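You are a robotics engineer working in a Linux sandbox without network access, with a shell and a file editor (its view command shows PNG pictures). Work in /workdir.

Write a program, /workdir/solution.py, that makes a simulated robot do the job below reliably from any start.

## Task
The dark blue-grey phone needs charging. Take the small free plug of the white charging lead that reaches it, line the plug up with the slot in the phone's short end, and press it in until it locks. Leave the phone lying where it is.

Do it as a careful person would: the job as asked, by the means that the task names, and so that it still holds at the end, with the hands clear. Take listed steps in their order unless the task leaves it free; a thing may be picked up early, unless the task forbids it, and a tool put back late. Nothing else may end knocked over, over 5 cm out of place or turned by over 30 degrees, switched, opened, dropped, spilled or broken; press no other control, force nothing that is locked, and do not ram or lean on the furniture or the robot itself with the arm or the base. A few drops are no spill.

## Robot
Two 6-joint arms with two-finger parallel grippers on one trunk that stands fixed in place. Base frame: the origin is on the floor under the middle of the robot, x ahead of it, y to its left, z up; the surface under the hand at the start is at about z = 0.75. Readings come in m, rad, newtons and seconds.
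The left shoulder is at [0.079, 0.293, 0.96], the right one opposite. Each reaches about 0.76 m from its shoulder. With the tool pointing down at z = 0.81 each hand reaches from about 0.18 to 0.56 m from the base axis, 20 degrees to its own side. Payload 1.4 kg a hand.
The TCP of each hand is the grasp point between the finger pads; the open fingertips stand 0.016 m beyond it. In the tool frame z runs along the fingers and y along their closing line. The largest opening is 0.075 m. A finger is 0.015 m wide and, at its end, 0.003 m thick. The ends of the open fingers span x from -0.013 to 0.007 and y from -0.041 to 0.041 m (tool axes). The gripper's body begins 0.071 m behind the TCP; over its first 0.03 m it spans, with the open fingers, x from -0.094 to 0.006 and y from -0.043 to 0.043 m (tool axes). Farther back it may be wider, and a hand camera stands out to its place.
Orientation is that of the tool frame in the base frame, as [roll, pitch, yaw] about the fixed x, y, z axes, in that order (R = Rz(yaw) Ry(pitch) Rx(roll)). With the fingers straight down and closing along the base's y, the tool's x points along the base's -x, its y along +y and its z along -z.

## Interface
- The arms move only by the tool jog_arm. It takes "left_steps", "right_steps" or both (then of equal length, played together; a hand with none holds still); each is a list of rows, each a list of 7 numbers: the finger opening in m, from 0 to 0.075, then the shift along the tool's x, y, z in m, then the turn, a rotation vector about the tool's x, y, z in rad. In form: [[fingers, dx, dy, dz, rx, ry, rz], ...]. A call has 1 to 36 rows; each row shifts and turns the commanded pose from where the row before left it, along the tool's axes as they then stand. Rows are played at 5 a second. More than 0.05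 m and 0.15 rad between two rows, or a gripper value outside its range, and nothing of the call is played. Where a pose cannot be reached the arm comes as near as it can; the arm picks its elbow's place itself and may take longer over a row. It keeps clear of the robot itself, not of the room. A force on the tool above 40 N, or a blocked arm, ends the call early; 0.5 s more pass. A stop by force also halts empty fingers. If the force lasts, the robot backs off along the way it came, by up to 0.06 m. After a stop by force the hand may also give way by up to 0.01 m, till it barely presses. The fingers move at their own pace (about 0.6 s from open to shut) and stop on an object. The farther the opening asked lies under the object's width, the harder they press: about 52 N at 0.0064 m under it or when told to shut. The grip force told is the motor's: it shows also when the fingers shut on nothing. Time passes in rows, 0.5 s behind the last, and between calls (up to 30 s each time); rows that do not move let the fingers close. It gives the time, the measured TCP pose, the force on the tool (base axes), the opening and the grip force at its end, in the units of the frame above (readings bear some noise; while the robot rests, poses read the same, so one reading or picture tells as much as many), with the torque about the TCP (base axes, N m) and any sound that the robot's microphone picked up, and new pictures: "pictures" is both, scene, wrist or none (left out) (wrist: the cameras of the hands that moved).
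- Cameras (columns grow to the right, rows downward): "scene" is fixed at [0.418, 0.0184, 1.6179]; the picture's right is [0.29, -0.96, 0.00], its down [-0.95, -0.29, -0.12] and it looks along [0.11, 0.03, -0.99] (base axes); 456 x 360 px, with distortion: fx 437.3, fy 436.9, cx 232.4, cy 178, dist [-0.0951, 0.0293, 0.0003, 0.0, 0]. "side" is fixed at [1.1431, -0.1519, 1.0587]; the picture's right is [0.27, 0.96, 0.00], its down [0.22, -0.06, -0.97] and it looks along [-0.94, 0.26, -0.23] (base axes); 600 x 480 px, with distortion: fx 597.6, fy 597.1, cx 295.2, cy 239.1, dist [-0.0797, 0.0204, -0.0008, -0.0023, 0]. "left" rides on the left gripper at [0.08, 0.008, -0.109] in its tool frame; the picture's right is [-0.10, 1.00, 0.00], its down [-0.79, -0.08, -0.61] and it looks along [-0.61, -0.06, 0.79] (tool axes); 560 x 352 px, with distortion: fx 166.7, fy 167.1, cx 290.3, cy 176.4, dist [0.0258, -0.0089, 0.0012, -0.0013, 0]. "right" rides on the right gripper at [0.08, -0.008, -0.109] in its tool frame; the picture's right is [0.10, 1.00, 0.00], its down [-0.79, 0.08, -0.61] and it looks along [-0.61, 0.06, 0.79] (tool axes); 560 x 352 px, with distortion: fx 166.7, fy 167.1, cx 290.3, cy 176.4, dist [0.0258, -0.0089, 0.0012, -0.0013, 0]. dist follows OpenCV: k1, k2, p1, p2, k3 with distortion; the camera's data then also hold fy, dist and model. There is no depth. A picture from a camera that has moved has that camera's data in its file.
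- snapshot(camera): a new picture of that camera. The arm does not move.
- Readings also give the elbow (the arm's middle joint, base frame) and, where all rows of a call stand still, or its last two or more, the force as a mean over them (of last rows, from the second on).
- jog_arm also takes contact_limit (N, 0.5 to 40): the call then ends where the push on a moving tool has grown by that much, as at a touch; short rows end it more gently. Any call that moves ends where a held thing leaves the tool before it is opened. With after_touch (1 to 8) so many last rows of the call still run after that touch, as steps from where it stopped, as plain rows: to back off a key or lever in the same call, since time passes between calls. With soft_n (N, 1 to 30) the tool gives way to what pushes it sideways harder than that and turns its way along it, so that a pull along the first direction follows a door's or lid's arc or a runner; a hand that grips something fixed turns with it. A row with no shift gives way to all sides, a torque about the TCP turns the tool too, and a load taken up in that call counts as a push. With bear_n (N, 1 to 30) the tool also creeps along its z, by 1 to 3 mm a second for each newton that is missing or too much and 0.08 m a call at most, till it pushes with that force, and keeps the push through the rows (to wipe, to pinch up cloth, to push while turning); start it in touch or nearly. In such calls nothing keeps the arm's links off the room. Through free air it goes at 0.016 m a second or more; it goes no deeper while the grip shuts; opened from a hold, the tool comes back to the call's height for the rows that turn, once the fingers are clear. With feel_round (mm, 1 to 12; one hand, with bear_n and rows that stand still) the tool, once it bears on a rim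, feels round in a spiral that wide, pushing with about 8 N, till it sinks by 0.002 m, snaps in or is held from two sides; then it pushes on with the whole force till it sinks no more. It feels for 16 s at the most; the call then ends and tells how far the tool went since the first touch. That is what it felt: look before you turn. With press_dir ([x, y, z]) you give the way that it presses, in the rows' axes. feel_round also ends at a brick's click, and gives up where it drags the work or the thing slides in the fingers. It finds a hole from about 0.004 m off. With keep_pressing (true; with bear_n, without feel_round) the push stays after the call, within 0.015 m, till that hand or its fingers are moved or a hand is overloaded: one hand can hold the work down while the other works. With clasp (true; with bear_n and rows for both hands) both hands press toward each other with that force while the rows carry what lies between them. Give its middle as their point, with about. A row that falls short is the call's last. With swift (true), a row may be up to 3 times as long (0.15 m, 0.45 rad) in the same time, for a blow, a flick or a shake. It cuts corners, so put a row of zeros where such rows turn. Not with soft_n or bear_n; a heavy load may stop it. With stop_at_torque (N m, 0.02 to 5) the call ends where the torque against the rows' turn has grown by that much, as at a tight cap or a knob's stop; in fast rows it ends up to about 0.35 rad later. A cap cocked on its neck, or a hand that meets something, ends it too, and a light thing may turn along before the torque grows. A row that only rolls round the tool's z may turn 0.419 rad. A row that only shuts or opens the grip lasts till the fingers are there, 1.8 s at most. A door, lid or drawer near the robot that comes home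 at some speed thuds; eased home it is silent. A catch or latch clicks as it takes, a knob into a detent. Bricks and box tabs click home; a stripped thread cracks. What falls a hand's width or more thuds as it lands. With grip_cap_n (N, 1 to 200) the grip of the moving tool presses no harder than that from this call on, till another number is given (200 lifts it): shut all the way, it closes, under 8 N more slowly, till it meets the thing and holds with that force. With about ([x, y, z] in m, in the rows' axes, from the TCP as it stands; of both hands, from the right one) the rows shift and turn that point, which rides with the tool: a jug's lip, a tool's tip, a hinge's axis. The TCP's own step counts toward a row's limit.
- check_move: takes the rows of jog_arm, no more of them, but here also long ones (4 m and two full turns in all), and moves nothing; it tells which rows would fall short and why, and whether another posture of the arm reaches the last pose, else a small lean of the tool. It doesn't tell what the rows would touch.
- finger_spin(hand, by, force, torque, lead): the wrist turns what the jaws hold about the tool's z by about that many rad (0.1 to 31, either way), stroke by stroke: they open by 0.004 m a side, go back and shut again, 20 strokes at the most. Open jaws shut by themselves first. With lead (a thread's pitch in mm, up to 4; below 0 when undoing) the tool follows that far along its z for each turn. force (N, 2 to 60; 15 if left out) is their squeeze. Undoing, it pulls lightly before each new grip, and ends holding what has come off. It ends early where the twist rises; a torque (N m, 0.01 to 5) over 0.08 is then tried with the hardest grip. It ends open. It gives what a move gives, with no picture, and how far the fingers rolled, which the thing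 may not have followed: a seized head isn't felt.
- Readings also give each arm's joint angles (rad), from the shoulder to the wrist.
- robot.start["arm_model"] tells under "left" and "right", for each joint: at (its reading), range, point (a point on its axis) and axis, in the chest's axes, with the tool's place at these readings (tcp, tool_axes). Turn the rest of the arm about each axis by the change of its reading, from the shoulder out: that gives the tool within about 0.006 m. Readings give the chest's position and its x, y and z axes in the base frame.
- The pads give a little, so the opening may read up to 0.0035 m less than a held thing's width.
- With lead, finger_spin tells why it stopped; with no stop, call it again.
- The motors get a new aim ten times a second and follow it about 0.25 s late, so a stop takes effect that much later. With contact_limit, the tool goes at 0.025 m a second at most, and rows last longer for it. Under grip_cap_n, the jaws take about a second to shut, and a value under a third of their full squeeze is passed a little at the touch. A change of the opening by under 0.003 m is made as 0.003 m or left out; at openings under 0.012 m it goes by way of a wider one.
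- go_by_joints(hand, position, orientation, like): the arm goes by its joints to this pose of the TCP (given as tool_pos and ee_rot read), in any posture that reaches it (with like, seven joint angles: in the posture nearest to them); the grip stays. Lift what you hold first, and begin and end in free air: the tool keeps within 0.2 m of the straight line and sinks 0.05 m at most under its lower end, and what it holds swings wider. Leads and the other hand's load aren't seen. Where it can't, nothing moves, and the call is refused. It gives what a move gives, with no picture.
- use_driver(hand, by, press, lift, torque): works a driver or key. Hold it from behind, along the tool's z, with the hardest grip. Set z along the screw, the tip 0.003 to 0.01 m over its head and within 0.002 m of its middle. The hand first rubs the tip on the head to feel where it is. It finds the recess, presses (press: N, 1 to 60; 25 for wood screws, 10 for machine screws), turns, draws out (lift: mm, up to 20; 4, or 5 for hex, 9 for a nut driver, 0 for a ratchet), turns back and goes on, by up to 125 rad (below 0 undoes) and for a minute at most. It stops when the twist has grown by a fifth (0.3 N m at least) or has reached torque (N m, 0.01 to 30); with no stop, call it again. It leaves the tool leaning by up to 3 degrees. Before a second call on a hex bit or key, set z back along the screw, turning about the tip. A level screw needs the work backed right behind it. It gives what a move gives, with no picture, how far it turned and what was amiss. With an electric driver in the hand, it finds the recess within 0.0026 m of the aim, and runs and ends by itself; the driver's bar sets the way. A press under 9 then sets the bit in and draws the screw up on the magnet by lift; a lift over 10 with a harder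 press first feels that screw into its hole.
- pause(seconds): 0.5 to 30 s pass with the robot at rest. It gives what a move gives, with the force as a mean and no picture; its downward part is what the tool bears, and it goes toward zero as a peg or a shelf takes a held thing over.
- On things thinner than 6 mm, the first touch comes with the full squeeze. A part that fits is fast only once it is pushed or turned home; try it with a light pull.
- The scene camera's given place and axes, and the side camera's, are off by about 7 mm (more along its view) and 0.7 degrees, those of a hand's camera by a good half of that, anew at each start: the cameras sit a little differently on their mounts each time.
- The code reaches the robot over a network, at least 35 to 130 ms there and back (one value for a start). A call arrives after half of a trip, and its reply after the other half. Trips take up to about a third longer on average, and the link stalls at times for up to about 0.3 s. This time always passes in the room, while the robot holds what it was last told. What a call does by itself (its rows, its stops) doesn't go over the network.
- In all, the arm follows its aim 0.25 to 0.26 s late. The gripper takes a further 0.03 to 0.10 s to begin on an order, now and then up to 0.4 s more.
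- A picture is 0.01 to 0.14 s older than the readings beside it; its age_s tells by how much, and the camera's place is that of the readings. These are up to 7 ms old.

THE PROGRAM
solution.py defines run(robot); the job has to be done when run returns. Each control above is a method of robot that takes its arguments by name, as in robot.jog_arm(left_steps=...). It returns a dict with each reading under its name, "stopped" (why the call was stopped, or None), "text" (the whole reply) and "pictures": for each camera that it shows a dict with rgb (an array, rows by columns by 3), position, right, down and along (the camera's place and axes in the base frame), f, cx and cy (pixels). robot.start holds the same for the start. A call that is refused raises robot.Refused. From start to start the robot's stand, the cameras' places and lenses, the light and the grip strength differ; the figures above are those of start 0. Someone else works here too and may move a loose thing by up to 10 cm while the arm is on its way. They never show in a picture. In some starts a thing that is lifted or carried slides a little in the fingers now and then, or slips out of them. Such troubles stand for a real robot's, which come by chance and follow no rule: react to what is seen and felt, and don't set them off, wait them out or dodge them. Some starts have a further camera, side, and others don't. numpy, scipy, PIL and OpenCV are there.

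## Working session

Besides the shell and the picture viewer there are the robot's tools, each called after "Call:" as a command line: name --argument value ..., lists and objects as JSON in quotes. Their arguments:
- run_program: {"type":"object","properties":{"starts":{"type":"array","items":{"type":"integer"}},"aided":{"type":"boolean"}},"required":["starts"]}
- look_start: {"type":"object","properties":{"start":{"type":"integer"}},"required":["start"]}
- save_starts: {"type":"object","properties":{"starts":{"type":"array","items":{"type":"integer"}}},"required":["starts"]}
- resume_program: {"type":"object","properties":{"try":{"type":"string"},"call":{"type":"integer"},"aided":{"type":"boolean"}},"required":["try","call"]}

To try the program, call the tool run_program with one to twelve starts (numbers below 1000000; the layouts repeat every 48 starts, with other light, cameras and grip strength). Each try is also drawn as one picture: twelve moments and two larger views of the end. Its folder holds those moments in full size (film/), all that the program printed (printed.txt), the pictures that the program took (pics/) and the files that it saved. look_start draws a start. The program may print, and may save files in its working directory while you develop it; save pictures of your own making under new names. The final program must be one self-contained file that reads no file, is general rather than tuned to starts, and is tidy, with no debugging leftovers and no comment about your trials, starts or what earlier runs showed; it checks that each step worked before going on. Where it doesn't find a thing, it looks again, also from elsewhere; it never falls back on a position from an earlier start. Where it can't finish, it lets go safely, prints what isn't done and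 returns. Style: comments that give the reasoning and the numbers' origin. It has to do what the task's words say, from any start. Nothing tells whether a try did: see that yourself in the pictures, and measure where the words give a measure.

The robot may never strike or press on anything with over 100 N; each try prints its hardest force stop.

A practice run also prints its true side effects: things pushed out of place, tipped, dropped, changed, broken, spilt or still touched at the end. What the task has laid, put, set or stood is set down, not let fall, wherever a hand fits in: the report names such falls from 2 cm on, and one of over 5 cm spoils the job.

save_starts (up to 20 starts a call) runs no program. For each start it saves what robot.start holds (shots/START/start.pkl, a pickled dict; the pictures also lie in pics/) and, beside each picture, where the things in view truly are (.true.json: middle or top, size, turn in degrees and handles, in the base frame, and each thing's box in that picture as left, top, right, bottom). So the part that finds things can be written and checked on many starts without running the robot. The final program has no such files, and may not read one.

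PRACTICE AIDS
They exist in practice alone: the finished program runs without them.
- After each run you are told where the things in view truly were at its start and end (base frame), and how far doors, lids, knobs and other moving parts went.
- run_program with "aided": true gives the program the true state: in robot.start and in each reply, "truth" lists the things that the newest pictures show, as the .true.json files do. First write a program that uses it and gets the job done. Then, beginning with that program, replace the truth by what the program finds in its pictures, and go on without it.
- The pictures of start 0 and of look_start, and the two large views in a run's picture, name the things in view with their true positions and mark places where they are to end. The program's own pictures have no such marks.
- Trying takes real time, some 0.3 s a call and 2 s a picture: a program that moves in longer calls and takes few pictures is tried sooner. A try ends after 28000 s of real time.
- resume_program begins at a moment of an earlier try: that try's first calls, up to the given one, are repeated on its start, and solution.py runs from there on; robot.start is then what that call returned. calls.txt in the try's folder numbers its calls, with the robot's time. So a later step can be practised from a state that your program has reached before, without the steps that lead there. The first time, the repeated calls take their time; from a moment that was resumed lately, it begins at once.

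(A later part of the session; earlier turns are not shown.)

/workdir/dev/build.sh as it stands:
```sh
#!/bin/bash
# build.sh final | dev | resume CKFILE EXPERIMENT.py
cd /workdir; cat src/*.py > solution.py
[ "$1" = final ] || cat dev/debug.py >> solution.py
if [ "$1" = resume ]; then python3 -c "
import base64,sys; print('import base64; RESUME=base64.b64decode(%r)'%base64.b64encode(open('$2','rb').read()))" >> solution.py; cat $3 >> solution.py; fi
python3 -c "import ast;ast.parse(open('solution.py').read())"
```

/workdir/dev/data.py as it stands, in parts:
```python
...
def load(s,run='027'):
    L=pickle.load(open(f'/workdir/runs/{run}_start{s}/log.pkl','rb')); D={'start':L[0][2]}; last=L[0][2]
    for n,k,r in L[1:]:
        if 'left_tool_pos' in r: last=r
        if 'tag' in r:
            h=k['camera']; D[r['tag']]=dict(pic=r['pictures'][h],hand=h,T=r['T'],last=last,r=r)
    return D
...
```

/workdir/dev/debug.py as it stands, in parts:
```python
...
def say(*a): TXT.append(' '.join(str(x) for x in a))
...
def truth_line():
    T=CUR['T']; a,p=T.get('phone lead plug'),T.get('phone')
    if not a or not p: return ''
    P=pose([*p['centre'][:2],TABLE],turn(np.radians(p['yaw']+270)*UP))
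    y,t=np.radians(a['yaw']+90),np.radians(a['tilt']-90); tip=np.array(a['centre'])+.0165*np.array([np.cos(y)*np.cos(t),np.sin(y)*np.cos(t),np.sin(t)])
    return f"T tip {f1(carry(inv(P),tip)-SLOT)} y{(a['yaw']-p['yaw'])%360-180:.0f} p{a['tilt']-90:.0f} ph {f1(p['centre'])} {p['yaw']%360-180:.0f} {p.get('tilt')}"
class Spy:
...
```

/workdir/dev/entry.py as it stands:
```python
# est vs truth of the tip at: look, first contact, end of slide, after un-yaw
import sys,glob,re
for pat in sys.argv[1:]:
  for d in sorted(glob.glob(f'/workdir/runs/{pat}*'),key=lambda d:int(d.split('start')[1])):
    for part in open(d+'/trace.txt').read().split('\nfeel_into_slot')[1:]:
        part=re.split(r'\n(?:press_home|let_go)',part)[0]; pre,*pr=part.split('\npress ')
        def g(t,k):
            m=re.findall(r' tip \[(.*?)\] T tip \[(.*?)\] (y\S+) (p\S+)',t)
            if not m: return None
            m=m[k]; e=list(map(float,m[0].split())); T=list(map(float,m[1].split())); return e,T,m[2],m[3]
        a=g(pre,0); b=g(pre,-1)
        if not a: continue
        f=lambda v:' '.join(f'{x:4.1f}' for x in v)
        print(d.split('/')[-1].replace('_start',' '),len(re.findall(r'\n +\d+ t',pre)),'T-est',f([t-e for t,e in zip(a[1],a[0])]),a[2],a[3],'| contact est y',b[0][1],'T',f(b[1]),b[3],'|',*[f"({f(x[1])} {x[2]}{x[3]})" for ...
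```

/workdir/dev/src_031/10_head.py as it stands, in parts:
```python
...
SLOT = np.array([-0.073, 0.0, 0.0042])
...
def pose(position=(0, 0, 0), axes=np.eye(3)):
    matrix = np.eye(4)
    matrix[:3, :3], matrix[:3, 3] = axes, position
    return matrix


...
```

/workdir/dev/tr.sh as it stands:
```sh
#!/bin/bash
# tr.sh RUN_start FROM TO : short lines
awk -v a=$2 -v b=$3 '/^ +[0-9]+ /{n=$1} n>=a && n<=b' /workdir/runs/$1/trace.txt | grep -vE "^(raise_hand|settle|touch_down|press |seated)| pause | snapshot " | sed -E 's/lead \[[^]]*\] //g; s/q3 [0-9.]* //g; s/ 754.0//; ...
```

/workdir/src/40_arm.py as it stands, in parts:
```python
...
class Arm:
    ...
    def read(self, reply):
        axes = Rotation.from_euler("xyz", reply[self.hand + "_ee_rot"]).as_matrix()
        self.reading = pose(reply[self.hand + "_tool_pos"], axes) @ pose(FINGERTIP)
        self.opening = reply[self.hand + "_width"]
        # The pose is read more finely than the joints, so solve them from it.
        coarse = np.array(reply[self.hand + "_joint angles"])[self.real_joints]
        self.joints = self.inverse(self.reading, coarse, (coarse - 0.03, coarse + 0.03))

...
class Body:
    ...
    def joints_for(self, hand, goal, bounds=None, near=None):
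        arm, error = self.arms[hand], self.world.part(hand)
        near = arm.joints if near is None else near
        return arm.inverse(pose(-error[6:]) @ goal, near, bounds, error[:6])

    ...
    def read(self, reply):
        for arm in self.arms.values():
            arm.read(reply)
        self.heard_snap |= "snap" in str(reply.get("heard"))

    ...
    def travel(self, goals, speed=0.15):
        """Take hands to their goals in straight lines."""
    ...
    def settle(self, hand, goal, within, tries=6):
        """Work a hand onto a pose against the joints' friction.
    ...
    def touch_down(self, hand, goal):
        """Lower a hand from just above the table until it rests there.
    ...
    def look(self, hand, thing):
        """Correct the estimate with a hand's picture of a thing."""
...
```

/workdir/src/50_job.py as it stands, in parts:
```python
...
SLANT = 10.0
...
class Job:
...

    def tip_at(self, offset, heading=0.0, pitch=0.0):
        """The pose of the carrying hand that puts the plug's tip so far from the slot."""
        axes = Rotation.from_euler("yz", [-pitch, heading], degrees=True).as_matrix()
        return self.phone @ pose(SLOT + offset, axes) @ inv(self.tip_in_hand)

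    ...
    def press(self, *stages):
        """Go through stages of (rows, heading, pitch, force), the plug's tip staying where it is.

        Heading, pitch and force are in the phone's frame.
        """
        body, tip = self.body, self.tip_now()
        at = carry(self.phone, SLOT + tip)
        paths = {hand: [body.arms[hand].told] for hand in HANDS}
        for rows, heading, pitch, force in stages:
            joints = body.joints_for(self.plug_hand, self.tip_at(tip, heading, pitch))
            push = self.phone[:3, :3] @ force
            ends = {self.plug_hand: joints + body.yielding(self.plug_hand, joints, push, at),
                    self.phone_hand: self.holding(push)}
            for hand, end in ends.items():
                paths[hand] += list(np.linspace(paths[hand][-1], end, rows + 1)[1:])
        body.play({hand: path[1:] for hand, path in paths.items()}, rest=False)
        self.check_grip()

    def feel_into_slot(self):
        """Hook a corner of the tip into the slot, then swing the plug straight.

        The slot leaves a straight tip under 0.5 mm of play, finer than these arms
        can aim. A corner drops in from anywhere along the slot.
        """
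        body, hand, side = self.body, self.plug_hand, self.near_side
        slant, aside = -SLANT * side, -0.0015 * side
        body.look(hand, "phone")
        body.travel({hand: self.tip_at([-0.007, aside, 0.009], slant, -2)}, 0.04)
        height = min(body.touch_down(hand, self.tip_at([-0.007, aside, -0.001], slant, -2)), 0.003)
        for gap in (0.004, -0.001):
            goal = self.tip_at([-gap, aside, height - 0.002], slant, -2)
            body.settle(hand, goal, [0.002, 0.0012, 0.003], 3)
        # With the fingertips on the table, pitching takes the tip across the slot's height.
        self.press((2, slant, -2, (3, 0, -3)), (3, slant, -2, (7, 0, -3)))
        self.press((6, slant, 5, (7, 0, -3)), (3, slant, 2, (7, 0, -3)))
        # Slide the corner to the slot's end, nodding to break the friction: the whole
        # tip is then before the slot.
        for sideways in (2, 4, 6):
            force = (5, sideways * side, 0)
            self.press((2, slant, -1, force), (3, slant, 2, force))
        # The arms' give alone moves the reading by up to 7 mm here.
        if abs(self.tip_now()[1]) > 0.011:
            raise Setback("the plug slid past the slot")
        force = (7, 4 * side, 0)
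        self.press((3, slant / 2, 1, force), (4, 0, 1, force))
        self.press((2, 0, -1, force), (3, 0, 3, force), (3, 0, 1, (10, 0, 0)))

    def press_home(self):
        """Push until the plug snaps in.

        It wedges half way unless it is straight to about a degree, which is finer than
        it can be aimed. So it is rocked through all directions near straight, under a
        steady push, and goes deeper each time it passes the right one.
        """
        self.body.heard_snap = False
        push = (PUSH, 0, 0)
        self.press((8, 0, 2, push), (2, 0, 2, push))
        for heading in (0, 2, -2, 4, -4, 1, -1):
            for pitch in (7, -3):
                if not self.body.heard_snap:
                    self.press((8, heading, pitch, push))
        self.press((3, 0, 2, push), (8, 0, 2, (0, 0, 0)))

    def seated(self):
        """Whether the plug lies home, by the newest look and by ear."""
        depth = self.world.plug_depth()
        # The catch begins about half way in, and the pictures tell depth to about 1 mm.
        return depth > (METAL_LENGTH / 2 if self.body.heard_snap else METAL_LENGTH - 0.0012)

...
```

```bash
cd /workdir; dev/tr.sh 038_start8 8 46 250; echo; dev/tr.sh 038_start8 97 118 250
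```

```text
      fit phone_outline 0.94 0.94 depth -inf L[-0.0 -0.0 0.0][0.0 0.0 0.0] R[3.1 12.7 8.7][4.1 -3.7 -1.4] ph [494.3 13.6] 89.6 plug [553.0 79.6][-0.8 -0.0]
      fit plug_outline 1.00 1.00 depth -inf L[-0.0 -0.0 0.0][0.0 0.0 0.0] R[2.2 13.7 8.8][4.1 -3.7 -1.5] ph [493.5 14.7] 89.5 plug [552.0 80.9][-0.8 -1.3]
     -> False
grip_plug right
    9 t16 r8 [68.1 -57.6 17.8] l43.5 r0.6 h-90.3 d11 F[-1.7 -2.0 0.7] w35.9 T tip [140.0 -76.5 -1.2] y-90 p0 ph [480.0 13.0] 0
   10 t17 r4 [66.8 -55.5 11.5] l42.9 r0.3 h-90.5 d11 F[-2.8 -1.8 1.6] w35.9 T tip [140.0 -76.5 -1.2] y-90 p0 ph [480.0 13.0] 0
   11 t20 r10 [65.4 -52.7 -0.6] l42.4 r-0.4 h-90.4 d23 F[-4.5 -3.1 4.8] w36.2 T tip [140.0 -76.5 -1.2] y-90 p0 ph [480.0 13.0] 0
   12 t22 r7 [64.4 -53.2 -0.7] l42.5 r-0.7 h-90.5 d23 F[-4.9 -4.8 5.0] w10.8 T tip [133.4 -75.5 0.1] y-92 p1 ph [480.0 13.0] 0
carry_plug
   13 t24 r7 [65.4 -51.5 30.8] l41.9 r-0.5 h-90.3 d13 F[0.7 0.9 -1.6] w10.8 tip [138.3 -72.9 30.1] T tip [133.7 -72.5 29.8] y-91 p0 ph [480.0 13.0] 0
   14 t29 r22 [-120.4 4.5 28.1] l43.6 r0.3 h-10.7 d2 F[-5.2 0.1 -0.6] w10.8 tip [-26.5 0.5 28.0] T tip [-24.9 -2.4 34.7] y-12 p3 ph [480.0 13.0] 0
hold_phone
   15 t32 l12 [53.9 1.8 67.9] l44.0 r-0.1 h-179.7 d3 F[-5.6 1.4 1.0] w75.1 tip [-26.5 0.5 28.0] T tip [-24.9 -2.4 34.7] y-12 p3 ph [480.0 13.0] 0
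      fit finger_outline 1.00 1.00 depth -inf [-1.9 2.8 -2.5 -1.6 -0.6 -2.4]
      fit phone_outline 1.00 1.00 depth -inf L[7.7 4.7 -0.4][-1.2 0.7 0.3] R[0.5 0.5 3.4][0.7 -3.0 -1.2] ph [486.9 11.1] 89.7 plug [545.3 77.5][-0.7 -1.3]
   18 t35 l4 [54.4 1.7 28.1] l44.0 r-0.3 h-179.9 d8 F[0.1 1.1 2.9] w75.1 tip [-26.5 0.5 28.0] T tip [-24.9 -2.4 34.7] y-12 p3 ph [480.0 13.0] 0
      fit phone_outline 1.00 1.00 depth -inf L[7.8 5.1 -0.1][-0.8 0.8 0.3] R[0.2 0.6 3.4][0.7 -3.1 -1.2] ph [486.6 11.3] 89.7 plug [545.0 77.6][-0.7 -1.3]
   21 t38 l2 [54.5 2.1 14.9] l43.9 r-0.4 h179.9 d8 F[-1.3 0.6 2.5] w75.1 tip [-26.5 0.3 28.1] T tip [-24.9 -2.4 34.7] y-12 p3 ph [480.0 13.0] 0
   22 t39 l1 [53.4 1.8 13.7] l43.9 r-0.4 h180.0 d7 F[-0.4 0.9 1.1] w75.1 tip [-26.5 0.2 28.1] T tip [-24.9 -2.4 34.7] y-12 p3 ph [480.0 13.0] 0
   23 t40 l1 [53.4 0.3 12.4] l44.1 r0.2 h180.0 d6 F[-1.2 0.3 0.3] w75.1 tip [-26.5 0.2 28.1] T tip [-24.9 -2.4 34.7] y-12 p3 ph [480.0 13.0] 0
   24 t42 l7 [54.9 1.0 1.5] l44.0 r-0.1 h-179.8 d13 F[-1.2 1.4 5.0] w74.8 tip [-26.5 0.2 28.1] T tip [-24.9 -3.4 34.7] y-12 p3 ph [479.0 13.0] 0
   25 t43 l4 [54.4 0.2 1.6] l44.1 r0.1 h-179.9 d14 F[-2.8 1.2 4.9] w71.6 tip [-26.4 0.2 28.2] T tip [-23.9 -4.4 34.7] y-12 p3 ph [479.0 12.0] 0
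   26 t45 l6 [57.1 1.1 -0.8] l43.5 r-0.2 h-179.7 d70 F[2.9 -0.8 13.9] w71.6 tip [-26.4 0.1 28.2] T tip [-23.8 -3.1 34.7] y-11 p3 ph [479.0 12.0] 0
feel_into_slot
      fit phone_outline 0.98 0.98 depth -inf L[9.4 4.8 -0.2][-0.8 0.8 0.7] R[6.6 0.1 10.6][1.9 -5.2 -0.5] ph [488.9 11.8] 90.6 plug [546.7 77.8][-0.2 -1.2]
   29 t48 r5 [-102.4 4.6 7.9] l41.4 r0.5 h-10.0 d4 F[-1.9 -1.0 0.7] w10.8 tip [-8.3 0.8 7.0] T tip [-6.8 -1.1 5.5] y-11 p-1 ph [479.0 12.0] 0
   30 t50 r7 [-101.4 4.0 1.2] l41.5 r0.4 h-10.0 d15 F[-2.7 -2.0 4.9] w10.8 tip [-7.4 0.3 0.4] T tip [-5.8 -2.1 -0.2] y-11 p0 ph [479.0 12.0] 0
   31 t51 r1 [-100.1 1.3 1.7] l41.6 r-0.3 h-10.1 d16 F[1.8 -0.4 2.0] w10.8 tip [-6.0 -2.5 0.9] T tip [-4.8 -5.1 -0.2] y-11 p0 ph [479.0 12.0] 0
   32 t52 r1 [-97.9 -1.1 1.6] l42.2 r-1.1 h-10.0 d20 F[0.8 -0.5 5.6] w10.8 tip [-3.9 -4.8 1.0] T tip [-1.8 -8.1 -0.2] y-11 p0 ph [479.0 12.0] 0
   33 t53 r1 [-97.8 -0.9 1.5] l42.2 r-0.9 h-10.4 d24 F[-3.8 -2.3 5.3] w10.8 tip [-3.8 -4.7 0.9] T tip [-1.8 -8.1 -0.2] y-11 p0 ph [479.0 12.0] 0
   34 t54 r1 [-95.9 -1.1 1.6] l41.6 r-0.2 h-10.6 d17 F[-5.2 -2.8 2.7] w10.8 tip [-1.8 -5.0 0.8] T tip [-0.8 -8.1 -0.2] y-11 p0 ph [479.0 12.0] 0
   35 t54 r1 [-95.6 -0.9 1.7] l41.7 r-0.3 h-10.5 d18 F[-2.5 -2.9 3.7] w10.8 tip [-1.6 -4.8 0.9] T tip [-0.8 -8.1 -0.2] y-11 p0 ph [479.0 12.0] 0
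   36 t55 r1 [-95.6 -0.8 1.8] l41.7 r-0.2 h-10.6 d21 F[-0.7 -3.6 4.2] w10.8 tip [-1.6 -4.7 1.1] T tip [-0.8 -8.1 -0.2] y-11 p0 ph [479.0 12.0] 0
   37 t57 L F[2.0 3.9 10.9] r5 [-94.3 -0.5 2.4] l41.8 r-0.2 h-9.7 d31 F[2.1 -6.9 1.3] w10.8 tip [-0.2 -4.1 1.6] T tip [-0.9 -5.6 -0.2] y-11 p0 ph [480.0 13.0] 1
   38 t59 L F[1.4 4.0 12.3] r9 [-94.0 -0.5 1.7] l46.9 r0.0 h-9.8 d31 F[-0.1 -7.3 3.0] w10.8 tip [-0.3 -4.1 2.9] T tip [-1.0 -4.8 1.2] y-12 p5 ph [480.0 13.0 755.0] 1
   39 t61 L F[-5.5 3.5 11.6] r5 [-93.4 3.4 2.1] l44.6 r0.7 h-9.6 d30 F[3.1 -3.5 0.4] w10.8 tip [0.5 -0.2 2.4] T tip [0.2 -1.6 0.4] y-11 p2 ph [480.0 13.0 755.0] 1
   40 t62 L F[-1.0 2.0 12.6] r5 [-93.5 4.7 1.8] l45.0 r0.2 h-9.7 d43 F[7.9 -3.8 0.3] w10.8 tip [0.4 1.2 2.3] T tip [0.1 -1.9 0.7] y-12 p3 ph [480.0 13.0 755.0] 1
   41 t64 L F[-2.1 3.2 12.3] r5 [-93.6 6.4 1.8] l44.6 r0.3 h-9.8 d57 F[7.1 -2.8 0.7] w10.8 tip [0.3 2.8 2.1] T tip [0.1 -1.9 0.7] y-12 p3 ph [479.0 13.0 755.0] 1
   42 t66 L F[-1.7 3.7 12.2] r7 [-93.6 2.4 2.6] l43.4 r-0.2 h-0.6 d51 F[0.4 -6.2 0.7] w10.8 tip [0.7 2.2 2.5] T tip [-0.5 -1.3 0.1] y-3 p1 ph [479.0 13.0 755.0] 1
   43 t68 L F[3.0 5.4 15.9] r8 [-92.5 0.6 2.9] l45.0 r-0.6 h0.3 d55 F[-8.1 -10.0 -1.0] w10.8 tip [1.7 0.8 3.4] T tip [-0.5 -1.0 0.4] y-2 p2 ph [479.0 13.0 755.0] 1
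press_home
   44 t71 L F[-3.5 14.2 12.6] r10 [-89.5 2.7 3.8] l45.6 r-0.2 h0.5 d118 F[2.0 -20.1 -0.8] w10.8 tip [4.6 2.9 4.5] T tip [-0.5 -2.3 0.4] y-1 p2 ph [479.0 14.0 755.0] 0
   45 t73 L F[-3.3 14.4 13.4] r8 [-88.8 3.1 3.9] l48.3 r-0.2 h-0.0 d113 F[3.5 -18.5 2.1] w10.8 tip [5.0 3.1 5.6] T tip [-0.6 -2.6 1.2] y-2 p5 ph [479.0 14.0 755.0] 0 89
   46 t75 L F[-2.9 13.2 13.5] r8 [-87.9 2.5 5.3] l42.1 r-0.1 h0.2 d128 F[-4.4 -23.6 -2.2] w10.8 tip [6.5 2.6 4.6] T tip [-0.5 -2.6 0.5] y-2 p-1 ph [479.0 15.0] 0

   97 t157 l6 [56.7 2.3 -1.0] l43.3 r-0.2 h-179.6 d70 F[2.7 -0.6 14.6] w71.6 tip [-27.1 -0.5 29.4] T tip [-24.8 -0.9 28.5] y-10 p-1 ph [478.0 19.0] 2
feel_into_slot
      fit phone_outline 1.00 1.00 depth -2.2 L[10.4 5.0 -0.2][-0.9 0.7 1.9] R[10.2 0.5 9.3][2.1 -5.4 0.0] ph [489.6 18.0] 92.7 plug [490.1 -73.0][78.3 3.5]
  100 t160 r4 [-102.5 3.8 6.7] l41.8 r0.2 h-10.2 d3 F[-3.1 -1.3 2.0] w10.8 tip [-8.5 -0.0 5.1] T tip [-7.8 -0.8 2.9] y-11 p-3 ph [478.0 19.0] 2
  101 t162 r7 [-101.0 1.5 2.1] l42.1 r0.1 h-10.3 d10 F[-3.1 -1.9 3.7] w10.8 tip [-7.1 -2.4 0.6] T tip [-5.9 -3.8 -2.1] y-11 p-3 ph [478.0 19.0] 2
  102 t163 r1 [-99.9 1.1 1.9] l42.3 r-0.1 h-10.3 d13 F[0.0 -0.2 3.7] w10.8 tip [-5.9 -2.7 0.5] T tip [-4.9 -3.9 -2.1] y-11 p-3 ph [478.0 19.0] 2
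  103 t164 r1 [-99.6 1.1 1.9] l42.4 r-0.1 h-10.3 d15 F[0.5 -1.9 3.2] w10.8 tip [-5.6 -2.7 0.5] T tip [-4.9 -3.9 -1.8] y-11 p-2 ph [478.0 19.0] 2
  104 t165 r1 [-99.2 1.0 2.0] l42.5 r-0.1 h-10.4 d16 F[1.6 -2.8 4.2] w10.8 tip [-5.2 -2.9 0.7] T tip [-3.9 -3.9 -1.8] y-11 p-2 ph [478.0 19.0] 2
  105 t166 r1 [-98.4 0.6 1.9] l42.5 r-0.1 h-10.8 d18 F[5.0 -2.7 4.7] w10.8 tip [-4.5 -3.4 0.6] T tip [-3.9 -4.9 -1.8] y-11 p-2 ph [478.0 19.0] 2
  106 t166 r1 [-96.1 0.5 1.8] l42.7 r-0.5 h-10.6 d18 F[0.9 -3.5 5.4] w10.8 tip [-2.2 -3.4 0.6] T tip [-0.9 -5.0 -1.8] y-11 p-2 ph [478.0 19.0] 2
  107 t167 r1 [-96.0 0.1 1.8] l42.3 r-0.7 h-10.3 d15 F[-5.3 -4.7 4.8] w10.8 tip [-2.0 -3.7 0.4] T tip [-0.9 -5.0 -1.8] y-11 p-2 ph [478.0 19.0] 2
  108 t169 L F[-1.9 3.9 12.1] r5 [-94.9 0.5 2.4] l42.5 r-0.4 h-9.7 d32 F[0.5 -6.5 3.9] w10.8 tip [-0.9 -3.0 1.1] T tip [-0.9 -4.7 -2.1] y-10 p-3 ph [478.0 19.0] 2
  109 t171 L F[-1.9 4.9 12.9] r9 [-94.4 0.7 1.6] l47.0 r-0.2 h-9.5 d31 F[-3.2 -8.0 2.1] w10.8 tip [-0.7 -2.7 1.9] T tip [0.1 -4.8 0.4] y-10 p2 ph [478.0 19.0] 2
  110 t173 L F[-5.2 2.9 13.6] r5 [-93.5 4.6 2.3] l46.2 r1.1 h-9.9 d31 F[4.8 -4.5 0.6] w10.8 tip [0.2 0.9 2.3] T tip [0.2 -1.0 0.1] y-11 p1 ph [478.0 19.0] 2
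  111 t174 L F[-5.5 2.9 11.4] r5 [-93.4 6.7 2.2] l45.5 r0.4 h-9.7 d43 F[4.6 -4.8 0.6] w10.8 tip [0.4 3.1 2.0] T tip [0.2 -0.0 0.1] y-11 p1 ph [478.0 19.0] 2
  112 t176 L F[-6.6 2.1 12.9] r5 [-93.3 8.6 2.0] l45.8 r0.4 h-9.7 d57 F[9.4 -3.4 -0.1] w10.8 tip [0.5 5.0 1.9] T tip [1.2 -0.1 0.1] y-11 p1 ph [477.0 19.0] 2
  113 t178 L F[-2.5 4.7 12.3] r7 [-93.0 4.4 3.3] l44.3 r-0.8 h-0.6 d51 F[-0.6 -5.9 1.5] w10.8 tip [1.2 4.3 2.6] T tip [1.4 -0.5 -0.5] y-2 p-1 ph [477.0 19.0] 2
  114 t180 L F[2.2 5.6 12.9] r8 [-91.5 2.5 3.6] l45.7 r-0.8 h0.1 d55 F[-2.8 -9.7 -1.4] w10.8 tip [2.6 2.6 3.4] T tip [1.4 -0.2 0.1] y-1 p1 ph [477.0 19.0] 2
press_home
  115 t183 L F[-0.8 14.6 12.3] r10 [-86.4 4.2 4.5] l46.4 r-0.4 h0.8 d116 F[-1.5 -20.4 -0.1] w10.8 tip [7.6 4.5 4.7] T tip [2.4 -0.2 0.1] y-1 p1 ph [477.0 20.0] 2
  116 t185 L F[-1.3 14.4 12.4] r8 [-85.7 4.6 4.0] l49.0 r-0.5 h0.4 d113 F[1.0 -20.5 0.9] w10.8 tip [8.1 4.8 5.1] T tip [3.4 -0.3 0.7] y-1 p3 ph [477.0 20.0] 2
  117 t187 L F[-1.9 14.3 13.0] r8 [-82.2 4.1 6.1] l43.6 r-0.2 h0.3 d125 F[0.3 -22.6 -1.8] w10.8 tip [12.1 4.2 5.2] T tip [6.5 0.6 -0.1] y-1 p-3 ph [477.0 20.0] 2 90 heard: snap
  118 t190 L F[3.0 1.2 12.0] r11 [-88.4 0.8 3.7] l43.8 r-0.7 h-0.3 d7 F[-3.1 -0.3 1.0] w10.8 tip [5.8 0.8 2.9] T tip [6.4 -0.4 0.2] y-1 p-2 ph [477.0 20.0] 2
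let_go_of_plug
```

```bash
cd /workdir; cp -r src dev/src_040; python3 - <<'E'
p='src/50_job.py'; s=open(p).read()
a=s.index("        # Slide the corner to the slot's end, nodding"); b=s.index("        # The arms' give alone")
s=s[:a]+'''        # Slide the corner to the slot's end: the whole tip is then before the slot. It
        # moves only while it rubs on neither lip, so rock it from one to the other.
        for sideways in (2, 4, 6, 6):
            self.press((3, slant, -2, (5, sideways * side, -3)), (3, slant, 2, (5, sideways * side, 1)))
'''+s[b:]
a=s.index("        self.body.heard_snap = False\n        push"); b=s.index("    def seated")
s=s[:a]+'''        self.body.heard_snap = False
        self.press((4, 0, 2, (12, 0, 0)))
        for push, middle, swing in ((14, 0, 3), (16, 0, 3), (18, 0, 4), (19, 0, 5), (19, 2, 5), (19, -2, 5)):
            if not self.body.heard_snap:
                force = (push, 0, 0)
                self.press((4, middle, 2 + swing, force), (4, middle + 1, 2, force),
                           (4, middle, 2 - swing, force), (4, middle - 1, 2, force))
        self.press((2, 0, 2, force), (8, 0, 2, (0, 0, 0)))

'''+s[b:]
open(p,'w').write(s)
E
cat > dev/x1.py <<'E'
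def experiment(job):
    try:
        job.feel_into_slot(); job.press_home()
    except Setback as e: say(e)
E
dev/build.sh resume runs/038_start8/ck_026_feel_into_slot.pkl dev/x1.py
```

```text
(no output)
```

Call:
resume_program --try "038_start8" --call 26 --aided true

```text
start 8: the program ran to its end; ended at 97 s after 26 calls; force stops 0; side effects: phone is still touched; phone lead plug is still touched; picture: runs/041_start8/film.png
truly, at the start (base frame, m): phone lead plug middle [0.54, 0.08, 0.753], turned -90.0 degrees; phone middle [0.48, 0.013, 0.754], turned 180.0 degrees; ink pad middle [0.484, -0.448, 0.757], turned -94.0 degrees; memo note middle [0.508, 0.693, 0.75], its own corners [[0.488, 0.643, 0.75], [0.558, 0.674, 0.75], [0.527, 0.743, 0.75], [0.457, 0.713, 0.75]], 100% lying open; storage box lid middle [0.637, 0.366, 0.827], turned to 182.3 degrees (shut 0.0, open 182.0); storage box middle [0.628, 0.511, 0.798], turned -87.0 degrees; gel pen middle [0.539, 0.708, 0.755], turned 113.0 degrees
truly, at the end (base frame, m): phone lead plug middle [0.48, -0.074, 0.754], turned -2.0 degrees; phone middle [0.479, 0.015, 0.754], turned -180.0 degrees; phone lead middle [0.807, -0.163, 0.755]; storage box lid middle [0.637, 0.366, 0.827], turned to 182.3 degrees (shut 0.0, open 182.0); ink pad middle [0.484, -0.448, 0.757], turned -94.0 degrees; ink pad lid middle [0.56, -0.453, 0.753], turned to 179.5 degrees (shut 0.0, open 180.0); rubber stamp middle [0.7, -0.43, 0.789], turned -82.0 degrees
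truly, parts that move: storage box lid turns from 0 (shut) to 182 (open) degrees: 182.3 at the start, 182.3 to 182.3 on the way, 182.3 at the end; ink pad lid turns from 0 (shut) to 180 (open) degrees: 179.5 at the start, 179.5 to 179.5 on the way, 179.5 at the end
```

```bash
cd /workdir; dev/tr.sh 041_start8 36 60 200 | sed -E 's/ L F\[[^]]*\]//'
```

```text
   36 t55 r1 [-95.8 -0.1 1.9] l41.7 r-0.3 h-10.5 d20 F[0.5 -3.2 5.0] w10.8 tip [-1.7 -4.0 1.1] T tip [-0.8 -7.1 -0.2] y-11 p0 ph [479.0 12.0] 0
   37 t57 r5 [-94.3 0.1 2.1] l41.7 r-0.1 h-9.7 d31 F[-5.0 -7.5 2.0] w10.8 tip [-0.2 -3.5 1.4] T tip [-1.8 -7.1 -0.2] y-11 p0 ph [479.0 13.0] 0
   38 t59 r9 [-93.9 0.0 2.2] l46.7 r0.0 h-10.0 d31 F[-1.9 -8.4 3.0] w10.8 tip [-0.2 -3.6 3.3] T tip [-1.0 -4.8 1.2] y-12 p5 ph [480.0 13.0 755.0] 1
   39 t61 r6 [-92.9 3.9 2.1] l45.2 r0.9 h-9.5 d32 F[6.5 -3.7 -0.2] w10.8 tip [0.9 0.3 2.7] T tip [0.1 -0.9 0.7] y-12 p3 ph [480.0 13.0 755.0] 1
   40 t63 r6 [-93.1 5.2 2.2] l45.2 r0.5 h-9.9 d43 F[7.8 -3.9 0.8] w10.8 tip [0.7 1.6 2.7] T tip [0.1 -0.9 0.7] y-12 p3 ph [480.0 13.0 755.0] 1
   41 t64 r6 [-93.1 6.7 2.1] l44.6 r0.1 h-10.0 d56 F[8.8 -4.0 -0.2] w10.8 tip [0.8 3.0 2.4] T tip [0.2 -2.1 0.7] y-11 p3 ph [479.0 13.0 755.0] 0
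   42 t66 r6 [-93.2 7.2 1.9] l45.1 r0.2 h-10.1 d56 F[6.3 -4.5 0.2] w10.8 tip [0.7 3.4 2.4] T tip [0.2 -2.1 0.7] y-11 p3 ph [479.0 13.0 755.0] 0
   43 t68 r7 [-93.4 3.4 2.6] l43.8 r-0.3 h-0.3 d50 F[-1.5 -6.3 0.8] w10.8 tip [0.9 3.3 2.6] T tip [-0.5 -1.6 0.4] y-2 p2 ph [479.0 13.0 755.0] 0
   44 t70 r8 [-92.3 1.9 3.0] l45.5 r-0.6 h0.1 d55 F[-0.6 -8.6 -1.4] w10.8 tip [1.8 2.0 3.7] T tip [0.5 -1.3 0.7] y-1 p3 ph [479.0 13.0 755.0] 0
press_home
   45 t72 r4 [-91.7 2.1 3.1] l45.5 r-0.3 h0.3 d66 F[-4.2 -11.7 -1.1] w10.8 tip [2.4 2.3 3.8] T tip [0.5 -1.3 0.7] y-1 p3 ph [479.0 13.0 755.0] 0
   46 t76 r16 [-90.9 3.1 3.6] l45.0 r0.1 h-0.9 d77 F[4.3 -11.3 0.2] w10.8 tip [3.3 2.8 4.1] T tip [-0.5 -1.6 0.4] y-2 p2 ph [479.0 14.0 755.0] 0
   47 t79 r16 [-90.3 3.4 3.8] l44.8 r0.0 h-0.7 d88 F[5.3 -13.9 -0.4] w10.8 tip [3.9 3.2 4.2] T tip [-0.5 -1.6 0.4] y-2 p2 ph [479.0 14.0] 0
   48 t83 r16 [-89.2 3.8 3.7] l44.3 r-0.1 h-0.7 d99 F[4.1 -16.6 1.1] w10.8 tip [5.0 3.5 3.9] T tip [0.5 -1.6 0.1] y-2 p1 ph [479.0 14.0] 0
   49 t87 r16 [-88.8 4.2 3.9] l44.2 r-0.1 h-0.7 d104 F[3.6 -16.9 1.0] w10.8 tip [5.4 3.9 4.1] T tip [-0.5 -1.6 0.1] y-2 p1 ph [479.0 15.0] 0
   50 t91 r16 [-88.4 3.3 3.8] l44.5 r-0.3 h1.3 d105 F[3.2 -16.7 1.9] w10.8 tip [5.8 3.8 4.1] T tip [-0.5 -1.3 0.4] y-1 p2 ph [479.0 15.0] 0
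   51 t94 r16 [-87.7 4.2 3.8] l44.3 r-0.7 h-2.6 d105 F[6.4 -16.6 0.3] w10.8 tip [6.5 3.2 4.0] T tip [0.5 -2.2 0.1] y-4 p1 ph [479.0 15.0] 0
   52 t97 r10 [-93.1 0.3 2.1] l43.5 r-0.8 h-0.5 d6 F[-4.0 -1.2 -0.1] w10.8 tip [1.1 0.1 2.0] T tip [0.5 -1.6 0.1] y-2 p1 ph [479.0 15.0] 0
```

```bash
cd /workdir; python3 - <<'E'
import pickle
L=pickle.load(open('runs/041_start8/log.pkl','rb'))
for i in (9,11,15,17,25):
    n,k,r=L[i]; print(n,r['T']['phone lead plug'],r['T']['phone'])
E
python3 dev/entry.py 034 038 | cut -c1-220
```

```text
jog_arm {'name': 'phone lead plug', 'centre': [0.483, -0.078, 0.754], 'size': [0.012, 0.006, 0.033], 'yaw': -11.0, 'tilt': 90, 'foot_top_z': [0.75, 0.757]} {'name': 'phone', 'centre': [0.479, 0.012, 0.754], 'size': [0.072, 0.009, 0.146], 'yaw': -180.0, 'tilt': 90, 'foot_top_z': [0.75, 0.759]}
jog_arm {'name': 'phone lead plug', 'centre': [0.483, -0.077, 0.754], 'size': [0.012, 0.006, 0.033], 'yaw': -11.0, 'tilt': 95, 'foot_top_z': [0.75, 0.759]} {'name': 'phone', 'centre': [0.48, 0.013, 0.755], 'size': [0.072, 0.009, 0.146], 'yaw': -179.0, 'tilt': 90, 'foot_top_z': [0.75, 0.76]}
jog_arm {'name': 'phone lead plug', 'centre': [0.478, -0.076, 0.754], 'size': [0.012, 0.006, 0.033], 'yaw': -11.0, 'tilt': 93, 'foot_top_z': [0.75, 0.758]} {'name': 'phone', 'centre': [0.479, 0.013, 0.755], 'size': [0.072, 0.009, 0.146], 'yaw': -180.0, 'tilt': 90, 'foot_top_z': [0.75, 0.76]}
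jog_arm {'name': 'phone lead plug', 'centre': [0.48, -0.076, 0.754], 'size': [0.012, 0.006, 0.033], 'yaw': -1.0, 'tilt': 93, 'foot_top_z': [0.75, 0.758]} {'name': 'phone', 'centre': [0.479, 0.013, 0.755], 'size': [0.072, 0.009, 0.146], 'yaw': -180.0, 'tilt': 90, 'foot_top_z': [0.75, 0.76]}
jog_arm {'name': 'phone lead plug', 'centre': [0.48, -0.074, 0.754], 'size': [0.012, 0.006, 0.033], 'yaw': -2.0, 'tilt': 91, 'foot_top_z': [0.75, 0.757]} {'name': 'phone', 'centre': [0.479, 0.015, 0.754], 'size': [0.072, 0.009, 0.146], 'yaw': -180.0, 'tilt': 90, 'foot_top_z': [0.75, 0.759]}
034 6 10 T-est  1.5 -2.2 -0.7 y-10 p0 | contact est y -5.5 T -0.8 -7.1 -0.2 p0 | (-0.9 -7.1  1.2 y-11p5) (-0.8 -0.1  0.7 y-11p3) ( 0.5 -0.6  0.4 y-2p2) (-0.5 -0.3  0.4 y-1p2)
034 7 9 T-est -5.1 -2.0  0.4 y-10 p-3 | contact est y -3.6 T -0.7 -4.6 -0.1 p-3 | ( 0.2 -4.9  0.1 y-10p1) ( 1.3 -1.6  0.1 y-9p1) ( 0.5 -1.0  0.5 y0p-1) ( 1.5  0.0  0.5 y0p-1)
034 8 10 T-est  3.1 -1.9 -1.3 y-11 p-1 | contact est y -5.9 T -0.9 -8.4 -0.5 p-1 | ( 0.2 -6.1  1.0 y-11p4) ( 0.2 -1.1  0.7 y-11p3) (-0.5 -1.6  0.1 y-2p1) (-0.5 -1.3  0.1 y-1p1)
034 8 10 T-est -1.5 -0.9 -1.5 y-10 p-4 | contact est y -4.3 T -0.9 -5.6 -1.4 p-4 | (-0.8 -5.3  0.1 y-10p1) ( 0.3  0.7 -0.2 y-10p0) ( 0.5  0.3  0.2 y-1p-2) ( 0.5 -1.0  0.2 y0p-2)
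038 0 8 T-est -4.0 -1.2 -0.5 y-10 p-4 | contact est y -3.5 T -1.8 -5.9 -1.1 p-3 | ( 0.2 -4.9  0.1 y-10p1) ( 0.2 -1.1 -0.2 y-11p0) ( 0.5 -0.6  0.2 y-2p-2) ( 1.5 -1.3 -0.5 y-1p-1)
038 2 5 T-est -1.8  0.3 -0.8 y-10 p-3 | contact est y -1.7 T -0.8 -2.6 -1.1 p-3 | ( 0.2 -2.6  0.4 y-11p2) ( 0.2  0.4 -0.2 y-11p0) ( 0.5 -0.0  0.5 y-2p-1) ( 1.5  0.2 -0.2 y-1p0)
038 5 6 T-est -1.7 -2.2 -1.8 y-10 p-2 | contact est y -3.2 T -0.8 -5.9 -1.8 p-2 | (-0.8 -4.9  0.4 y-10p2) ( 0.2 -0.9  0.1 y-10p1) ( 1.5  0.0 -0.2 y0p0) ( 1.5  0.0  0.1 y0p1)
038 7 7 T-est -3.8 -1.0  0.4 y-10 p-1 | contact est y -2.1 T -0.7 -2.0 -1.5 p-1 | ( 0.2 -2.3  0.7 y-10p3) ( 0.3 -0.3  0.4 y-10p2) ( 0.5 -0.7 -0.2 y1p0) ( 1.5  0.5  0.4 y0p2)
038 8 8 T-est  1.5 -1.9 -1.5 y-11 p-1 | contact est y -4.7 T -0.8 -8.1 -0.2 p0 | (-1.0 -4.8  1.2 y-12p5) ( 0.1 -1.9  0.7 y-12p3) (-0.5 -1.3  0.1 y-3p1) (-0.5 -1.0  0.4 y-2p2)
038 8 8 T-est  0.7 -0.8 -2.2 y-11 p-3 | contact est y -3.7 T -0.9 -5.0 -1.8 p-2 | ( 0.1 -4.8  0.4 y-10p2) ( 1.2 -0.1  0.1 y-11p1) ( 1.4 -0.5 -0.5 y-2p-1) ( 1.4 -0.2  0.1 y-1p1)
038 11 8 T-est  3.4 -2.9 -1.0 y-10 p0 | contact est y -4.2 T -0.8 -8.1 -1.2 p0 | (-0.8 -7.9  1.2 y-10p5) ( 1.2  0.1  0.7 y-10p3) ( 1.5 -0.3  0.1 y-1p1) ( 1.5  0.0  0.4 y0p2)
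```

```bash
cd /workdir; python3 - <<'E'
p='src/50_job.py'; s=open(p).read()
s=s.replace('''    def tip_at(self, offset, heading=0.0, pitch=0.0):''','''    def tip_at(self, offset, heading=0.0, pitch=0.0, roll=0.0):''')
s=s.replace('''        axes = Rotation.from_euler("yz", [-pitch, heading], degrees=True).as_matrix()
        return self.phone @ pose(SLOT''','''        axes = Rotation.from_euler("xyz", [roll, -pitch, heading], degrees=True).as_matrix()
        return self.phone @ pose(SLOT''')
s=s.replace('''        for rows, heading, pitch, force in stages:
            joints = body.joints_for(self.plug_hand, self.tip_at(tip, heading, pitch))''','''        for rows, *angles, force in stages:
            joints = body.joints_for(self.plug_hand, self.tip_at(tip, *angles))''')
open(p,'w').write(s)
E
cat > dev/x1.py <<'E'
def experiment(job):
    self=job
    try:
        body, hand, side = self.body, self.plug_hand, self.near_side
        slant, aside = -SLANT * side, -0.0015 * side
        body.look(hand, "phone")
        body.travel({hand: self.tip_at([-0.007, aside, 0.009], slant, -2)}, 0.04)
        height = min(body.touch_down(hand, self.tip_at([-0.007, aside, -0.001], slant, -2)), 0.003)
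        for gap in (0.004, -0.001):
            goal = self.tip_at([-gap, aside, height - 0.002], slant, -2)
            body.settle(hand, goal, [0.002, 0.0012, 0.003], 3)
        self.press((2, slant, -2, (3, 0, -3)), (3, slant, -2, (7, 0, -3)))
        self.press((6, slant, 5, (7, 0, -3)), (3, slant, 2, (7, 0, -3)))
        for sideways in (2, 4):
            self.press((3, slant, -2, (5, sideways * side, -3)), (3, slant, 2, (5, sideways * side, 1)))
        for roll in (0,2,4,6,3,0,-2,-4,-6,-3,0):
            self.press((3, slant, 0, roll, (5, 5 * side, -1)))
    except Setback as e: say(e)
E
dev/build.sh resume runs/038_start8/ck_026_feel_into_slot.pkl dev/x1.py
python3 - <<'E'
p='/workdir/dev/debug.py'; s=open(p).read()
s=s.replace('''{p['yaw']%360-180:.0f} {p.get('tilt')}"''','''{p['yaw']%360-180:.0f} {p.get('tilt')} z{a['foot_top_z'][0]*1e3-750:.0f}-{a['foot_top_z'][1]*1e3-750:.0f}/{p['foot_top_z'][1]*1e3-750:.0f}"''')
open(p,'w').write(s)
E
dev/build.sh resume runs/038_start8/ck_026_feel_into_slot.pkl dev/x1.py
```

```text
(no output)
```

Call:
resume_program --try "038_start8" --call 26 --aided true

```text
start 8: the program ran to its end; ended at 74 s after 23 calls; force stops 0; side effects: phone is still touched; phone lead plug is still touched; picture: runs/042_start8/film.png
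truly, at the start (base frame, m): phone lead plug middle [0.54, 0.08, 0.753], turned -90.0 degrees; phone middle [0.48, 0.013, 0.754], turned 180.0 degrees; ink pad middle [0.484, -0.448, 0.757], turned -94.0 degrees; memo note middle [0.508, 0.693, 0.75], its own corners [[0.488, 0.643, 0.75], [0.558, 0.674, 0.75], [0.527, 0.743, 0.75], [0.457, 0.713, 0.75]], 100% lying open; storage box lid middle [0.637, 0.366, 0.827], turned to 182.3 degrees (shut 0.0, open 182.0); storage box middle [0.628, 0.511, 0.798], turned -87.0 degrees; gel pen middle [0.539, 0.708, 0.755], turned 113.0 degrees
truly, at the end (base frame, m): phone lead plug middle [0.476, -0.076, 0.754], turned -11.0 degrees; phone middle [0.479, 0.013, 0.755], turned -180.0 degrees; storage box lid middle [0.637, 0.366, 0.827], turned to 182.3 degrees (shut 0.0, open 182.0); phone lead middle [0.805, -0.165, 0.755]; ink pad middle [0.484, -0.448, 0.757], turned -94.0 degrees; ink pad lid middle [0.56, -0.453, 0.753], turned to 179.5 degrees (shut 0.0, open 180.0); rubber stamp middle [0.7, -0.43, 0.789], turned -82.0 degrees
truly, parts that move: storage box lid turns from 0 (shut) to 182 (open) degrees: 182.3 at the start, 182.3 to 182.3 on the way, 182.3 at the end; ink pad lid turns from 0 (shut) to 180 (open) degrees: 179.5 at the start, 179.5 to 179.5 on the way, 179.5 at the end
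```

```bash
cd /workdir; dev/tr.sh 042_start8 36 60 200 | sed -E 's/ L F\[[^]]*\]//'
```

```text
   36 t58 r9 [-93.2 2.0 1.7] l46.2 r-0.0 h-9.9 d30 F[-4.4 -7.9 3.5] w10.8 tip [0.6 -1.6 2.5] T tip [-0.8 -5.1 1.0] y-11 p4 ph [479.0 13.0 755.0] 0 90 z0-8/10
   37 t59 r6 [-92.7 4.9 2.2] l45.4 r0.6 h-9.8 d33 F[5.4 -4.4 -0.1] w10.8 tip [1.1 1.2 2.8] T tip [0.2 -3.1 0.7] y-11 p3 ph [479.0 13.0 755.0] 0 90 z0-8/9
   38 t61 r6 [-93.1 5.5 1.8] l45.0 r0.2 h-9.8 d44 F[4.5 -3.9 0.3] w10.8 tip [0.7 1.9 2.3] T tip [0.2 -2.1 0.7] y-11 p3 ph [479.0 13.0 755.0] 0 90 z0-8/9
   39 t62 r3 [-93.3 6.9 1.3] l44.4 r0.4 h-9.9 d52 F[4.4 -4.3 -0.4] w10.8 tip [0.6 3.3 1.6] T tip [0.2 -2.1 0.7] y-11 p3 ph [479.0 13.0 755.0] 0 90 z0-8/9
   40 t63 r3 [-93.3 8.8 1.4] l43.7 r2.1 h-9.8 d51 F[0.4 -5.5 0.4] w10.8 tip [0.6 5.0 1.4] T tip [0.2 -1.1 0.4] y-11 p2 ph [479.0 13.0 755.0] 0 90 z0-7/9
   41 t65 r3 [-93.3 9.2 2.0] l43.2 r3.1 h-9.9 d52 F[1.8 -4.4 0.7] w10.8 tip [0.6 5.3 1.8] T tip [0.2 -1.1 0.1] y-11 p1 ph [479.0 13.0] 0 90 z1-8/9
   42 t66 r3 [-93.6 9.0 1.9] l42.5 r4.5 h-9.8 d52 F[-0.8 -5.1 1.8] w10.8 tip [0.4 5.0 1.5] T tip [0.2 -1.1 0.1] y-11 p1 ph [479.0 13.0] 0 90 z1-8/9
   43 t67 r3 [-93.4 7.9 2.0] l43.3 r2.8 h-9.7 d53 F[9.0 -4.2 1.0] w10.8 tip [0.6 4.2 1.8] T tip [0.2 -1.1 0.1] y-11 p1 ph [479.0 13.0] 0 90 z0-7/9
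   44 t68 r3 [-93.2 8.2 1.6] l44.5 r0.4 h-9.9 d53 F[10.0 -4.0 -0.3] w10.8 tip [0.7 4.6 1.9] T tip [0.2 -1.1 0.4] y-11 p2 ph [479.0 13.0 755.0] 0 90 z0-8/9
   45 t69 r3 [-93.3 8.4 1.6] l44.3 r-1.1 h-10.0 d53 F[9.3 -5.4 0.5] w10.8 tip [0.6 4.8 1.8] T tip [0.2 -1.1 0.4] y-11 p2 ph [479.0 13.0 755.0] 0 90 z0-8/9
   46 t70 r3 [-93.0 8.2 2.0] l44.7 r-2.9 h-10.2 d54 F[8.2 -6.5 0.8] w10.8 tip [0.9 4.7 2.3] T tip [0.2 -0.1 0.4] y-11 p2 ph [479.0 13.0 755.0] 0 90 z0-8/9
   47 t72 r3 [-93.2 8.2 2.0] l44.6 r-4.5 h-10.5 d54 F[9.5 -4.7 0.9] w10.8 tip [0.7 4.7 2.3] T tip [0.2 -0.1 0.4] y-11 p2 ph [479.0 13.0 755.0] 0 90 z0-8/9
   48 t73 r3 [-93.6 9.6 2.1] l43.7 r-2.8 h-10.4 d53 F[-0.9 -5.6 2.3] w10.8 tip [0.4 5.9 2.1] T tip [0.1 -0.4 0.1] y-12 p1 ph [479.0 13.0 755.0] 0 90 z1-8/9
   49 t74 r3 [-93.7 9.3 2.6] l43.0 r-1.0 h-10.1 d53 F[0.6 -4.8 0.7] w10.8 tip [0.3 5.6 2.4] T tip [0.2 -0.1 0.1] y-11 p1 ph [479.0 13.0 755.0] 0 90 z1-8/9
```

```bash
cd /workdir; cat > dev/x1.py <<'E'
def experiment(job):
    self=job
    try:
        body, hand, side = self.body, self.plug_hand, self.near_side
        slant, aside = -SLANT * side, -0.0015 * side
        body.look(hand, "phone")
        body.travel({hand: self.tip_at([-0.007, aside, 0.009], slant, -2)}, 0.04)
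        height = min(body.touch_down(hand, self.tip_at([-0.007, aside, -0.001], slant, -2)), 0.003)
        for gap in (0.004, -0.001):
            goal = self.tip_at([-gap, aside, height - 0.002], slant, -2)
            body.settle(hand, goal, [0.002, 0.0012, 0.003], 3)
        self.press((2, slant, -2, (3, 0, -3)), (3, slant, -2, (7, 0, -3)))
        self.press((6, slant, 5, (7, 0, -3)), (3, slant, 2, (7, 0, -3)))
        for share,push,sideways in ((1,5,2),(1,5,4),(1,5,6),(.7,5,6),(.4,5,5),(.2,7,4),(0,10,2)):
            h=share*slant; f=lambda up:(push,sideways*side,up)
            self.press((2,h,1,4,f(0)),(2, h, -2,0, f(-2)),(2,h,0,-4,f(-1)), (2, h, 2,0, f(0)))
        self.press_home()
    except Setback as e: say(e)
E
dev/build.sh resume runs/038_start8/ck_026_feel_into_slot.pkl dev/x1.py
```

```text
(no output)
```

Call:
resume_program --try "038_start8" --call 26 --aided true

```text
start 8: the program ran to its end; ended at 90 s after 24 calls; force stops 0; side effects: phone is still touched; phone lead plug is still touched; picture: runs/043_start8/film.png
truly, at the start (base frame, m): phone lead plug middle [0.54, 0.08, 0.753], turned -90.0 degrees; phone middle [0.48, 0.013, 0.754], turned 180.0 degrees; ink pad middle [0.484, -0.448, 0.757], turned -94.0 degrees; memo note middle [0.508, 0.693, 0.75], its own corners [[0.488, 0.643, 0.75], [0.558, 0.674, 0.75], [0.527, 0.743, 0.75], [0.457, 0.713, 0.75]], 100% lying open; storage box lid middle [0.637, 0.366, 0.827], turned to 182.3 degrees (shut 0.0, open 182.0); storage box middle [0.628, 0.511, 0.798], turned -87.0 degrees; gel pen middle [0.539, 0.708, 0.755], turned 113.0 degrees
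truly, at the end (base frame, m): phone lead plug middle [0.479, -0.07, 0.754], turned -1.0 degrees; phone middle [0.479, 0.013, 0.754], turned -180.0 degrees; phone lead middle [0.807, -0.163, 0.755]; storage box lid middle [0.637, 0.366, 0.827], turned to 182.3 degrees (shut 0.0, open 182.0); ink pad middle [0.484, -0.448, 0.757], turned -94.0 degrees; ink pad lid middle [0.56, -0.453, 0.753], turned to 179.5 degrees (shut 0.0, open 180.0); rubber stamp middle [0.7, -0.43, 0.789], turned -82.0 degrees
truly, parts that move: storage box lid turns from 0 (shut) to 182 (open) degrees: 182.3 at the start, 182.3 to 182.3 on the way, 182.3 at the end; ink pad lid turns from 0 (shut) to 180 (open) degrees: 179.5 at the start, 179.5 to 179.5 on the way, 179.5 at the end
```

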